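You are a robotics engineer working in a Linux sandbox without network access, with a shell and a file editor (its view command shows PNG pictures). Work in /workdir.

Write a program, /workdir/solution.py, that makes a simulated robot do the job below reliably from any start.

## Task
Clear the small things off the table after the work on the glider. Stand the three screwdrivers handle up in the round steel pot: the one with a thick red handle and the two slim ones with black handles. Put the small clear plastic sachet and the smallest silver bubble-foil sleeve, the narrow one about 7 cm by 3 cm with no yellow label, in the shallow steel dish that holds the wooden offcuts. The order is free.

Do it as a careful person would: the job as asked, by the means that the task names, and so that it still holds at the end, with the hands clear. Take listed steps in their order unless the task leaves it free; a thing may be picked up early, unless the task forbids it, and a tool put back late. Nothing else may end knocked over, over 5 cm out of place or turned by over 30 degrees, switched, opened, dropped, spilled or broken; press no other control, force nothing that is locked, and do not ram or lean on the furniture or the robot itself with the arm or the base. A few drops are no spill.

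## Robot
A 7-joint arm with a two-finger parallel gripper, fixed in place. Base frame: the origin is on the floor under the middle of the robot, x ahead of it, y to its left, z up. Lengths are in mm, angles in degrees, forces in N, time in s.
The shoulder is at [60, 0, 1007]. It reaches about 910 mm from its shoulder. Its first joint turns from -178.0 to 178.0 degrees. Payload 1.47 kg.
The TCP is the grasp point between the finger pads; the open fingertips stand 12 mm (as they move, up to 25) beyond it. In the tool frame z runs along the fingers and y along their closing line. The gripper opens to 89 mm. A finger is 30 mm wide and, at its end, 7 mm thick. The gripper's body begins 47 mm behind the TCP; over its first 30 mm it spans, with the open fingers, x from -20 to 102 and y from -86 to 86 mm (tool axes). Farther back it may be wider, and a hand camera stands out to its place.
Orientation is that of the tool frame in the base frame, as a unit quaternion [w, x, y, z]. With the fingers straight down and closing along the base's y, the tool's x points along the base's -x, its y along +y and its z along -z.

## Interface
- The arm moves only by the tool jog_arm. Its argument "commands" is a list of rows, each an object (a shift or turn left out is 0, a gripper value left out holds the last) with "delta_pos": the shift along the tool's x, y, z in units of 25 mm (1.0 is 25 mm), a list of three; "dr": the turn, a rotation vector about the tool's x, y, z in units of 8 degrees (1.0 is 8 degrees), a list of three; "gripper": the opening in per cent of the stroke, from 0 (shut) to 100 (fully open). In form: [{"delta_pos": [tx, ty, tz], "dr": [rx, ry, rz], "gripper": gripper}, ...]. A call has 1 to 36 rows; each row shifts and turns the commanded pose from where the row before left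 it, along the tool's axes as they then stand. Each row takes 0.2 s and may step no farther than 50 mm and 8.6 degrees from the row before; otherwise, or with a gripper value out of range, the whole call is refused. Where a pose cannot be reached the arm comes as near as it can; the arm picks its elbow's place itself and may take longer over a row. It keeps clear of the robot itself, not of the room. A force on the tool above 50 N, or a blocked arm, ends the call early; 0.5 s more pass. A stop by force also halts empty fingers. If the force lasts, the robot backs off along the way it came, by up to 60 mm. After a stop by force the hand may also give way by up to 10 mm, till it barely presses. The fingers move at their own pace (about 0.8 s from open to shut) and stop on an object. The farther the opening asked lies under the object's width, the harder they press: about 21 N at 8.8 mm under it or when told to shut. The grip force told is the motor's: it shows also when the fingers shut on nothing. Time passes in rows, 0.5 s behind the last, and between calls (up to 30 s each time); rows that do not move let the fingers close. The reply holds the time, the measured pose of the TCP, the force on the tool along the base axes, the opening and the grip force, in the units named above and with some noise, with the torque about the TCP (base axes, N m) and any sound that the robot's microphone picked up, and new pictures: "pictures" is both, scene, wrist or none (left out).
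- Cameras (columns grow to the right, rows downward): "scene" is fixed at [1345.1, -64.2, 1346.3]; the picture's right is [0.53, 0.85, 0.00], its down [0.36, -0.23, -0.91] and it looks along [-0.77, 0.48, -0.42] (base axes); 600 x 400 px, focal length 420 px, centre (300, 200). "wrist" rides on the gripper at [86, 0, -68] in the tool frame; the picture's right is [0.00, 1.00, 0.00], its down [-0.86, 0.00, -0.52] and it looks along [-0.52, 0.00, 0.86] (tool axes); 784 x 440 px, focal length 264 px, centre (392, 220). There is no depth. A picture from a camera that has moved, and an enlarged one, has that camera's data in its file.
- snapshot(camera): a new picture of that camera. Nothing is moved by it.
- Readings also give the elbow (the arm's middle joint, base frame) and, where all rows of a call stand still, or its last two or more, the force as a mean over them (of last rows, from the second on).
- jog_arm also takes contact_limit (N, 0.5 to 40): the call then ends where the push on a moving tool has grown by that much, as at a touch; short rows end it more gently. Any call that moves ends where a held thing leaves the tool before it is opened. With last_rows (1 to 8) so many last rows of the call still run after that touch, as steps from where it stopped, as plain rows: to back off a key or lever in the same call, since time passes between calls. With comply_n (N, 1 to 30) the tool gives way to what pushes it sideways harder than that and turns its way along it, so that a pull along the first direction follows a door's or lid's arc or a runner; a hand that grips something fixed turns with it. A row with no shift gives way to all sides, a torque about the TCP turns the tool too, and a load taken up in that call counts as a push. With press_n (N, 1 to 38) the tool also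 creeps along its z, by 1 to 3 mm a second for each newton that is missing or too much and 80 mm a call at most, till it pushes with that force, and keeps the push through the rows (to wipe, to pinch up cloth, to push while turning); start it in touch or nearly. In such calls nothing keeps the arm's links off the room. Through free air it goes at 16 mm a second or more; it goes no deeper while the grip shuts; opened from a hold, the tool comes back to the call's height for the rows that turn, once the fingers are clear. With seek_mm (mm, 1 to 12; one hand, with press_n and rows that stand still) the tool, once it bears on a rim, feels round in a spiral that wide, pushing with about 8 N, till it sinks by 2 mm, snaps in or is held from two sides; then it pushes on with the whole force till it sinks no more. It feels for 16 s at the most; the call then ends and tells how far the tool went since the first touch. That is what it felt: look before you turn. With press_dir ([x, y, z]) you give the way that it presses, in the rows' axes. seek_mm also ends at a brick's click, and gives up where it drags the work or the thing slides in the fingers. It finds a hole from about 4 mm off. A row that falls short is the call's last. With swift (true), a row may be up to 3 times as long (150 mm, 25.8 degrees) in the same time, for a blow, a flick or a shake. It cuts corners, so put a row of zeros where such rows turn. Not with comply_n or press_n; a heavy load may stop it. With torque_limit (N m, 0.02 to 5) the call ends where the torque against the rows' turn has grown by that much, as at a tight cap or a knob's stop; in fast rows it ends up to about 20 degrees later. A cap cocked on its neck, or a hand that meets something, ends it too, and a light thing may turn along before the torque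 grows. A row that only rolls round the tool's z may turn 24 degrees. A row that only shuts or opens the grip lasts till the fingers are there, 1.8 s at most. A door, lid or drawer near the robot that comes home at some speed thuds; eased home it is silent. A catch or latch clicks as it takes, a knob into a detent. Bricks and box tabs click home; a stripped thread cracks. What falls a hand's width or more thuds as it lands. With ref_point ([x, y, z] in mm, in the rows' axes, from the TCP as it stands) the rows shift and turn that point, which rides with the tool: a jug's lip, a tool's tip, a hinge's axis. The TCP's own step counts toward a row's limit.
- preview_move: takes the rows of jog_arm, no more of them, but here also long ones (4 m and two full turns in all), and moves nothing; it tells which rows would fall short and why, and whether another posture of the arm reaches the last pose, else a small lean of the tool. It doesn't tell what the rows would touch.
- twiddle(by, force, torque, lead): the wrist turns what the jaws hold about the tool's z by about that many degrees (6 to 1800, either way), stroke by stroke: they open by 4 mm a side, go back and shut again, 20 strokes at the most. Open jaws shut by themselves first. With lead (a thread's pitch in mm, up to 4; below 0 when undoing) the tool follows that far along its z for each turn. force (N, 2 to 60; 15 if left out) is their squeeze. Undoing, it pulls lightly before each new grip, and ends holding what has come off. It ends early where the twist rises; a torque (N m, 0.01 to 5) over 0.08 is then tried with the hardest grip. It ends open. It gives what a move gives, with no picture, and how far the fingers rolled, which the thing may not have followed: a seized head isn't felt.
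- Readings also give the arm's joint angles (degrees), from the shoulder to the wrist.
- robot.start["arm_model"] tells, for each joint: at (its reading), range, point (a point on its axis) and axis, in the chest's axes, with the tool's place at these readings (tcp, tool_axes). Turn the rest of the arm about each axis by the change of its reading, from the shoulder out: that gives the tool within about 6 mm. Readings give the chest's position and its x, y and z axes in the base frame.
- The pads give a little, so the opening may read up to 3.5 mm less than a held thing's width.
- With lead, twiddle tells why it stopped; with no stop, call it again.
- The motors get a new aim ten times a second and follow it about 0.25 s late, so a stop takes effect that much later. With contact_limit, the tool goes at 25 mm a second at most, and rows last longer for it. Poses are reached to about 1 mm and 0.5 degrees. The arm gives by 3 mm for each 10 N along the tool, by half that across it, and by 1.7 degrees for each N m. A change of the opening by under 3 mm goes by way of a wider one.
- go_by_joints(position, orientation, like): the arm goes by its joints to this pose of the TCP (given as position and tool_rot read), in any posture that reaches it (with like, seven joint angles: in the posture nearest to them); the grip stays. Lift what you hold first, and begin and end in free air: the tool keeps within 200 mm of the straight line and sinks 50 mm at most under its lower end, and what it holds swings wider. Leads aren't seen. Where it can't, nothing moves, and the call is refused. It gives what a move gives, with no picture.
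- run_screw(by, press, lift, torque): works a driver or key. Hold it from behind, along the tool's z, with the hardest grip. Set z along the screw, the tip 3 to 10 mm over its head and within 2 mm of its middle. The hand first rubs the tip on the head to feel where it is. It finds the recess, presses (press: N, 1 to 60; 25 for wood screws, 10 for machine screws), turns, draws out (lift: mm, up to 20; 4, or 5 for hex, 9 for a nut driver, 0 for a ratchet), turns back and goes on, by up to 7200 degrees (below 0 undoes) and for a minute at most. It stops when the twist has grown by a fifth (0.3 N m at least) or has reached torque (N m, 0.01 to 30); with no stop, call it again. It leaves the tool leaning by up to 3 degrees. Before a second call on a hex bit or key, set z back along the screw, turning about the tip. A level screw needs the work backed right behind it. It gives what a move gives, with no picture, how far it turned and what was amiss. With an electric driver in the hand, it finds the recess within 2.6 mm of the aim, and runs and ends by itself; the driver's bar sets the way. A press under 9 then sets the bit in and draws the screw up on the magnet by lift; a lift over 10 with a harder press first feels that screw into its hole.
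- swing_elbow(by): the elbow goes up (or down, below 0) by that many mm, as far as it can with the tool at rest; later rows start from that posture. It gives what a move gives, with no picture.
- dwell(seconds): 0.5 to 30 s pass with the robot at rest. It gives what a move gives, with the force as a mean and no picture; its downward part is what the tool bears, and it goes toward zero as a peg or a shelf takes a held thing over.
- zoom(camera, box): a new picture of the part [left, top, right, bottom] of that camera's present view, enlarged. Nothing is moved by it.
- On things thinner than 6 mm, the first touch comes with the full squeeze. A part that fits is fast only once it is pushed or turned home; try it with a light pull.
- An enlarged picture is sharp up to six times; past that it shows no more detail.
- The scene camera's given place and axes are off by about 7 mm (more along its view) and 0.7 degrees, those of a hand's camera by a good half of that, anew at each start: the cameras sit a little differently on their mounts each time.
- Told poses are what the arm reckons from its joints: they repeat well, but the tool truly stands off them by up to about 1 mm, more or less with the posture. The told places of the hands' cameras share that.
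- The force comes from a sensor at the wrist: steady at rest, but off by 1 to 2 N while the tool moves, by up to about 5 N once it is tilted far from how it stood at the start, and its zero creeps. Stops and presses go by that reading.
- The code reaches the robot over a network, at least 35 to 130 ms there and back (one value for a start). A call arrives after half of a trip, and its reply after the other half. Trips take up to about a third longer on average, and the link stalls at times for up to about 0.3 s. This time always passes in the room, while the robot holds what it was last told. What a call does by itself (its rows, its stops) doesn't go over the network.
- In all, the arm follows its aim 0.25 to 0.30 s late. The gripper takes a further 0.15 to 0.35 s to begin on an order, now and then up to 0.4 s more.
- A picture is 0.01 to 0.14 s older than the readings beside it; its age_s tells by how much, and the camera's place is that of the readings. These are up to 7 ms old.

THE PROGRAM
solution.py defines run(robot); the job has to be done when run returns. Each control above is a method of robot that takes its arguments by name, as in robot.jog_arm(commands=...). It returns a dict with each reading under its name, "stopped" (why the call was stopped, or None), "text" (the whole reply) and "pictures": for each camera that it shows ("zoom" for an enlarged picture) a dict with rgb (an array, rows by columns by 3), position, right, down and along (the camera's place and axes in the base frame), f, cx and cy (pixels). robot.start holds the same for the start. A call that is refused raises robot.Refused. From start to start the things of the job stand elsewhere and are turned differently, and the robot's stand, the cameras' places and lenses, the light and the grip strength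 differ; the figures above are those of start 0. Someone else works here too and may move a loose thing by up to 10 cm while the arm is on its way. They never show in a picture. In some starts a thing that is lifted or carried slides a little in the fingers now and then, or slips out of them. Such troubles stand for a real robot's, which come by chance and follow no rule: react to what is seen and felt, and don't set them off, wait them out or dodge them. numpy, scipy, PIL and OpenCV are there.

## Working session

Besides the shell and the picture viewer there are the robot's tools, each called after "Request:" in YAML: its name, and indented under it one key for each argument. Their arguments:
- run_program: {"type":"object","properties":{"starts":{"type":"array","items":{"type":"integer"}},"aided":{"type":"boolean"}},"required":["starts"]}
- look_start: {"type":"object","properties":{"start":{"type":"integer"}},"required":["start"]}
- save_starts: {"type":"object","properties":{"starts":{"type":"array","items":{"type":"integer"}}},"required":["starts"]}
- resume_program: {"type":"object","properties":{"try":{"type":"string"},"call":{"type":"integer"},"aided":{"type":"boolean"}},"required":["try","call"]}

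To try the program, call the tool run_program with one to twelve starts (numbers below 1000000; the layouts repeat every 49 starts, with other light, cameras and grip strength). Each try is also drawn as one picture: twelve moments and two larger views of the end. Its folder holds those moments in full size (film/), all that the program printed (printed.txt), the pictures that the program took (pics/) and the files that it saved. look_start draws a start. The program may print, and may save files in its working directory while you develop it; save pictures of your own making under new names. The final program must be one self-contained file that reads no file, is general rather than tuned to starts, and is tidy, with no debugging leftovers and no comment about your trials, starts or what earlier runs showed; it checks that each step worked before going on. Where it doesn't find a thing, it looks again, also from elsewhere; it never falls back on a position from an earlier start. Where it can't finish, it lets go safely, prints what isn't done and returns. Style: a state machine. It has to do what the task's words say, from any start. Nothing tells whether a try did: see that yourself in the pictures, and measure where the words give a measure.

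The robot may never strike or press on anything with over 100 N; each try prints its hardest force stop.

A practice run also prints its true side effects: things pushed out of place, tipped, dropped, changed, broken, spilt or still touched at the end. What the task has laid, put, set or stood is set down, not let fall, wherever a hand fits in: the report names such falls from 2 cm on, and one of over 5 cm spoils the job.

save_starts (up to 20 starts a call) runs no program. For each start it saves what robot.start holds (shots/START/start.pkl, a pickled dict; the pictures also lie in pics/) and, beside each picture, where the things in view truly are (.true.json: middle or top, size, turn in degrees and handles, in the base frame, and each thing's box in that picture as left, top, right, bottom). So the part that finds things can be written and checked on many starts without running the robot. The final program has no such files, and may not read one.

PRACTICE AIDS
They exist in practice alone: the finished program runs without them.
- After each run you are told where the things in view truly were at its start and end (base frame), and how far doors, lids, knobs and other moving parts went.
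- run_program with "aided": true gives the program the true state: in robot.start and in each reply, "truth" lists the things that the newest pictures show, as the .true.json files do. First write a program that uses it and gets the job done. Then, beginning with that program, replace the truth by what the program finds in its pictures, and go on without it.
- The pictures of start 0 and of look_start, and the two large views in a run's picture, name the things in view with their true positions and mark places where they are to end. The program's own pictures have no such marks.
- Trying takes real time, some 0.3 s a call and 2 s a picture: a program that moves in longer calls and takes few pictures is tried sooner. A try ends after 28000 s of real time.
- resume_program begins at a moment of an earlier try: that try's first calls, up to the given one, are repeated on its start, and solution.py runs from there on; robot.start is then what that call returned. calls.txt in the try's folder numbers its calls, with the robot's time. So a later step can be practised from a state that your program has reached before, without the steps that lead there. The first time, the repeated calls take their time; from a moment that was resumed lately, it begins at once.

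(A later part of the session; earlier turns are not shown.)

View /tmp/ends.png

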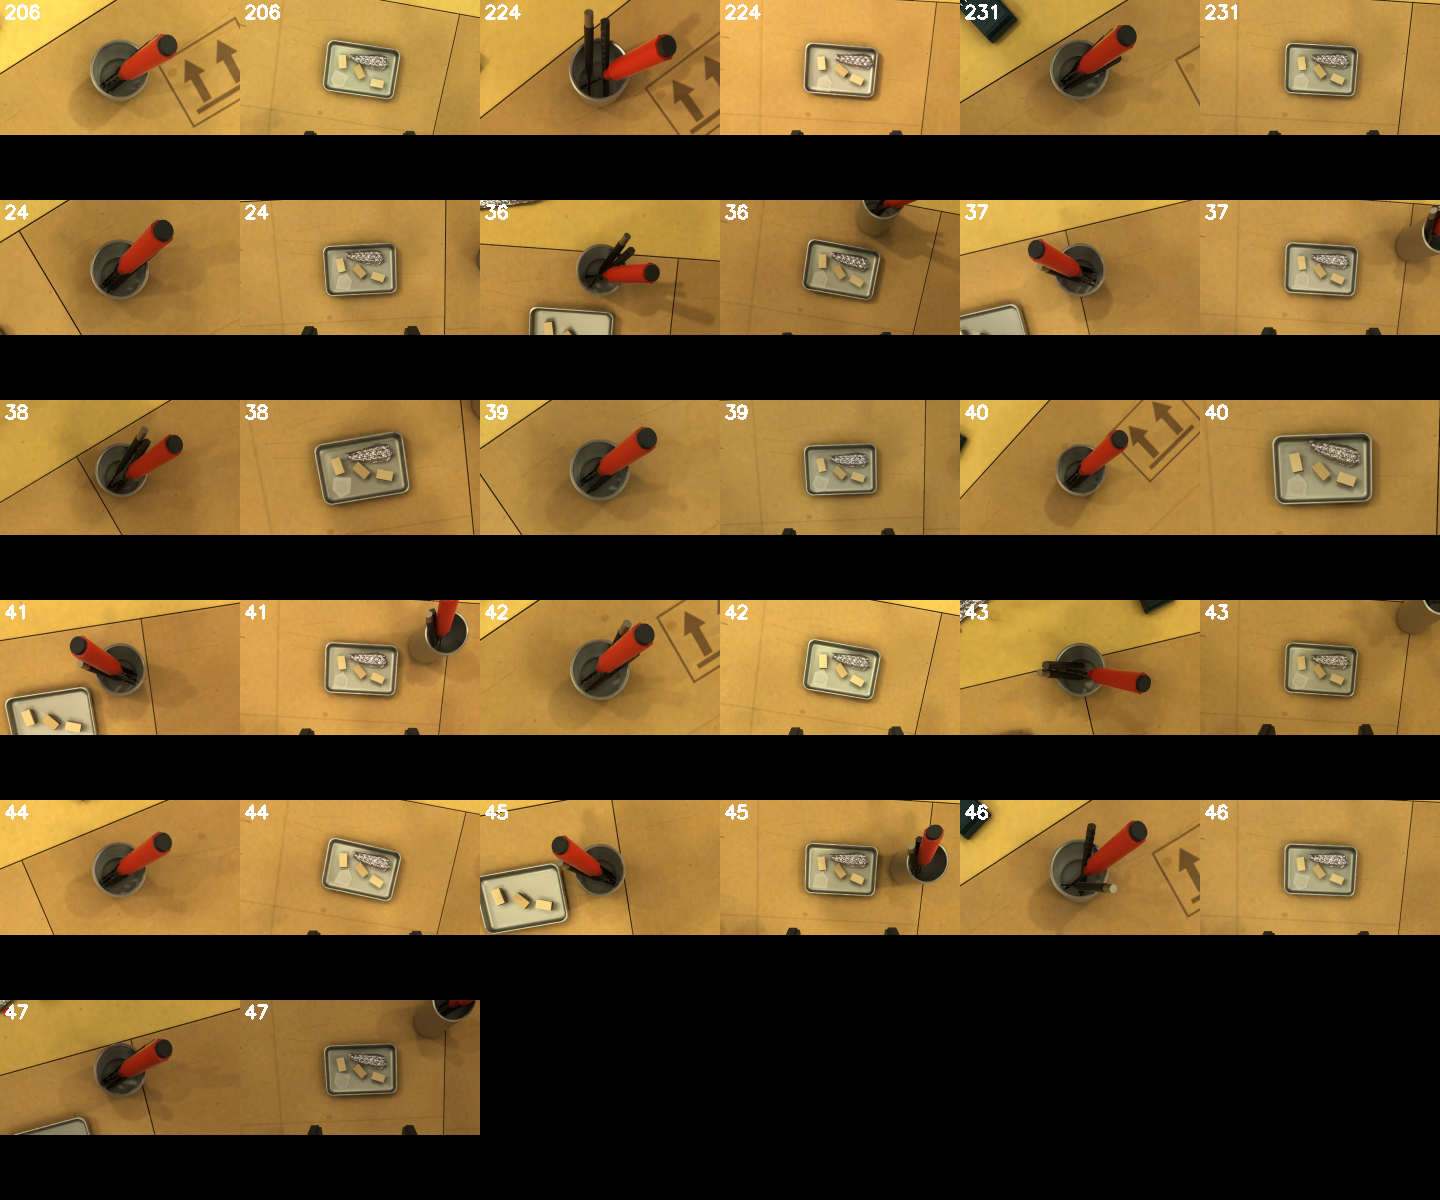

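View /workdir/runs/036_start36/film.png

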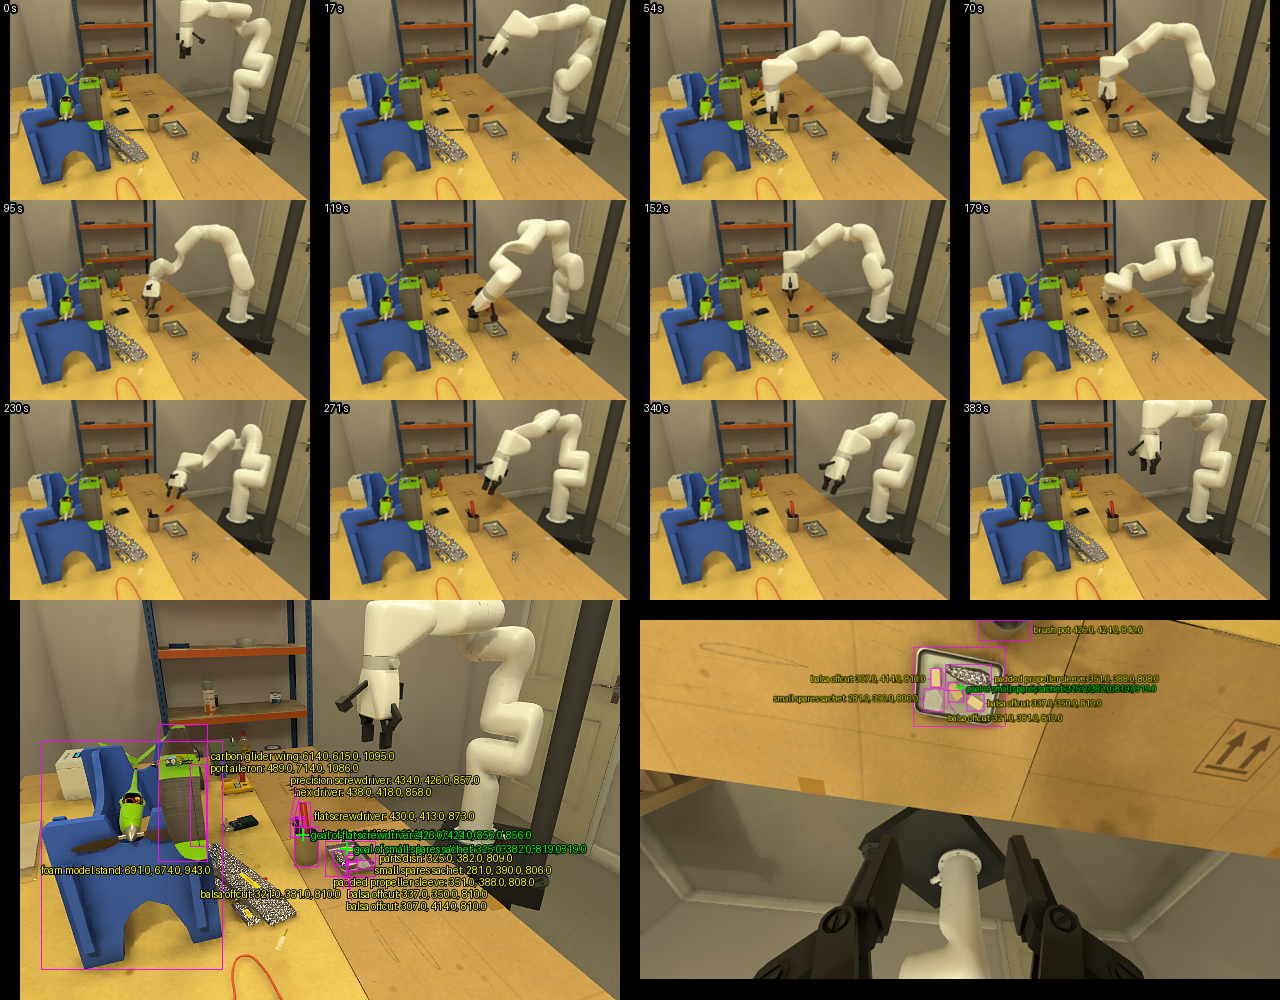

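```bash
cd /workdir && cat > dev/look2.py <<'E'
import glob,cv2,numpy as np,os
ims=[]
def add(f,t):
    im=cv2.resize(cv2.imread(f),(300,168),interpolation=cv2.INTER_AREA)
    cv2.putText(im,t+' '+os.path.basename(f)[:-4],(4,16),0,0.5,(255,255,255),2); ims.append(im)
for f in sorted(glob.glob('runs/035_start206/pics/*_zoom.png'))[2:7]: add(f,'206')
for f in sorted(glob.glob('runs/036_start37/pics/*_zoom.png')): add(f,'37')
while len(ims)%5: ims.append(ims[0]*0)
cv2.imwrite('/tmp/l2.png',np.vstack([np.hstack(ims[i:i+5]) for i in range(0,len(ims),5)]))
E
python3 dev/look2.py; ls runs/036_start37/pics/*.png | xargs -n1 basename | tr '\n' ' '
```

```text
000_scene.png 000_wrist.png 005_wrist.png 008_wrist.png 012_wrist.png 016_wrist.png 019_wrist.png 022_wrist.png 026_wrist.png 029_wrist.png 034_wrist.png 035_zoom.png 038_wrist.png 039_zoom.png 043_wrist.png 050_wrist.png 059_wrist.png 065_wrist.png 071_wrist.png 072_zoom.png 075_wrist.png 076_zoom.png 080_wrist.png 087_wrist.png 104_wrist.png 105_zoom.png 109_wrist.png 116_wrist.png 124_wrist.png 129_wrist.png 135_wrist.png 136_zoom.png 143_wrist.png 144_zoom.png 147_wrist.png 160_wrist.png 161_zoom.png 164_wrist.png 167_wrist.png 168_zoom.png 171_wrist.png 178_wrist.png 187_wrist.png 192_wrist.png 197_wrist.png 198_zoom.png 205_wrist.png 206_zoom.png 209_wrist.png 210_zoom.png 213_wrist.png 220_wrist.png 225_wrist.png 229_wrist.png 235_wrist.png 236_zoom.png 240_wrist.png 241_zoom.png 244_wrist.png 250_wrist.png 256_wrist.png 259_wrist.png 266_wrist.png 267_zoom.png 
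```

View /tmp/l2.png

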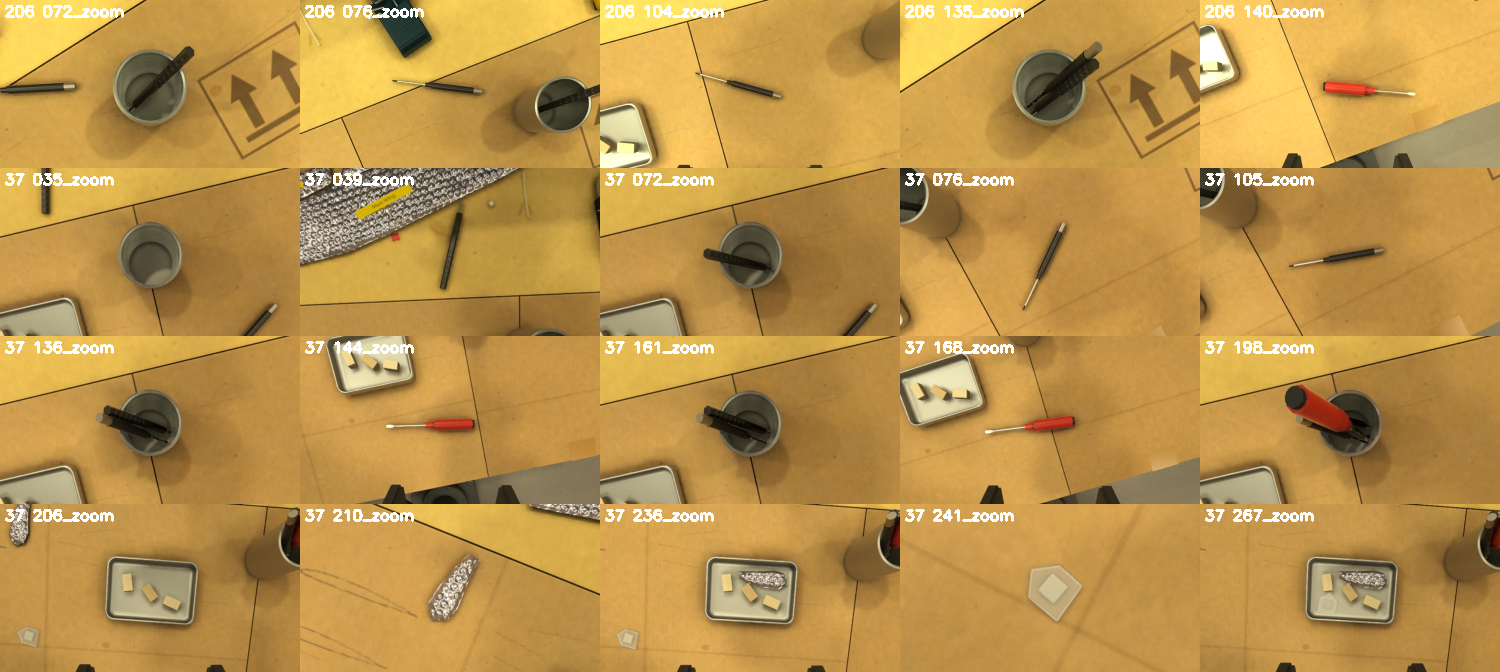

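Request:
run_program:
  starts: [48]

```text
start 48: the program ran to its end; ended at 330 s after 207 calls; force stops 0; side effects: none; picture: runs/037_start48/film.png
truly, at the start (base frame, mm): hex driver middle [589.0, 406.0, 804.0], turned -151.0 degrees; brush pot middle [605.0, 265.0, 840.0], turned -134.0 degrees; foam model stand middle [761.0, 603.0, 943.0], turned -45.0 degrees; precision screwdriver middle [584.0, 106.0, 804.0], turned -135.0 degrees; flat screwdriver middle [318.0, 167.0, 809.0], turned 97.0 degrees; padded propeller sleeve middle [317.0, 533.0, 804.0], turned 46.0 degrees; parts dish middle [396.0, 311.0, 809.0], turned -45.0 degrees; small spares sachet middle [185.0, 363.0, 802.0], turned -135.0 degrees; balsa offcut middle [393.0, 311.0, 810.0], turned -95.0 degrees; balsa offcut middle [378.0, 343.0, 810.0], turned -125.0 degrees; balsa offcut middle [408.0, 279.0, 810.0], turned -65.0 degrees; port aileron middle [559.0, 644.0, 1086.0], turned to 0.0 degrees (shut -18.0, open 18.0); carbon glider wing middle [685.0, 544.0, 1095.0], turned -45.0 degrees
truly, at the end (base frame, mm): hex driver middle [619.0, 263.0, 858.0], turned 7.0 degrees; brush pot middle [605.0, 265.0, 840.0], turned -134.0 degrees; foam model stand middle [761.0, 603.0, 943.0], turned -45.0 degrees; precision screwdriver middle [607.0, 256.0, 858.0], turned -41.0 degrees; flat screwdriver middle [613.0, 263.0, 875.0], turned -44.0 degrees; padded propeller sleeve middle [426.0, 317.0, 808.0], turned 118.0 degrees; parts dish middle [395.0, 315.0, 809.0], turned -45.0 degrees; small spares sachet middle [361.0, 326.0, 806.0], turned -110.0 degrees; balsa offcut middle [407.0, 283.0, 810.0], turned -65.0 degrees; balsa offcut middle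 [394.0, 314.0, 810.0], turned -89.0 degrees; balsa offcut middle [377.0, 347.0, 810.0], turned -125.0 degrees; port aileron middle [559.0, 644.0, 1086.0], turned to 0.0 degrees (shut -18.0, open 18.0); carbon glider wing middle [685.0, 544.0, 1095.0], turned -45.0 degrees
truly, parts that move: port aileron turns from -18 (shut) to 18 (open) degrees: 0 at the start, 0 to 0 on the way, 0 at the end; starboard aileron turns from -18 (shut) to 18 (open) degrees: 5.5 at the start, 5.5 to 5.5 on the way, 5.5 at the end; second folding propeller half turns from 0 (shut) to 85 (open) degrees: -0 at the start, -0 to -0 on the way, -0 at the end; servo tester knob turns from -70 (shut) to 70 (open) degrees: 0 at the start, 0 to 0 on the way, 0 at the end
grasp: the all-black screwdriver no longer shows in its place
Done: the all-black screwdriver is in the steel pot.
Done: the steel-capped black screwdriver is in the steel pot.
Done: the red screwdriver is in the steel pot.
Done: the foil sleeve is in the steel dish.
Done: the clear sachet is in the steel dish.
```

```bash
cd /workdir && md5sum solution.py runs/037_start48/solution.py runs/036_start36/solution.py runs/035_start24/solution.py; python3 -m py_compile solution.py && echo compiles; grep -nE "open\(|pickle|truth|imread|imwrite|np\.load|TODO|debug" solution.py; awk 'length>100' solution.py | wc -l; cat runs/03[5-7]_*/printed.txt | grep -v '^Done' | sed -E 's/row [0-9]+/row N/' | sort | uniq -c
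```

```text
27e710320feabe79258c99004286edd8  solution.py
27e710320feabe79258c99004286edd8  runs/037_start48/solution.py
27e710320feabe79258c99004286edd8  runs/036_start36/solution.py
27e710320feabe79258c99004286edd8  runs/035_start24/solution.py
compiles
0
      1 approach: the red screwdriver no longer shows in its place
      3 grasp: stopped in row N: the held thing left the tool; the commanded pose is now the measured one
      4 grasp: the all-black screwdriver no longer shows in its place
      1 grasp: the clear sachet no longer shows in its place
      1 grasp: the fingers came down on something
      2 grasp: the foil sleeve no longer shows in its place
      1 grasp: the red screwdriver no longer shows in its place
      1 grasp: the steel-capped black screwdriver no longer shows in its place
      1 grasp: the steel-capped black screwdriver slipped out
      1 lay: stopped in row N: the held thing left the tool; the commanded pose is now the measured one
      2 stand: stopped in row N: the held thing left the tool; the commanded pose is now the measured one
```

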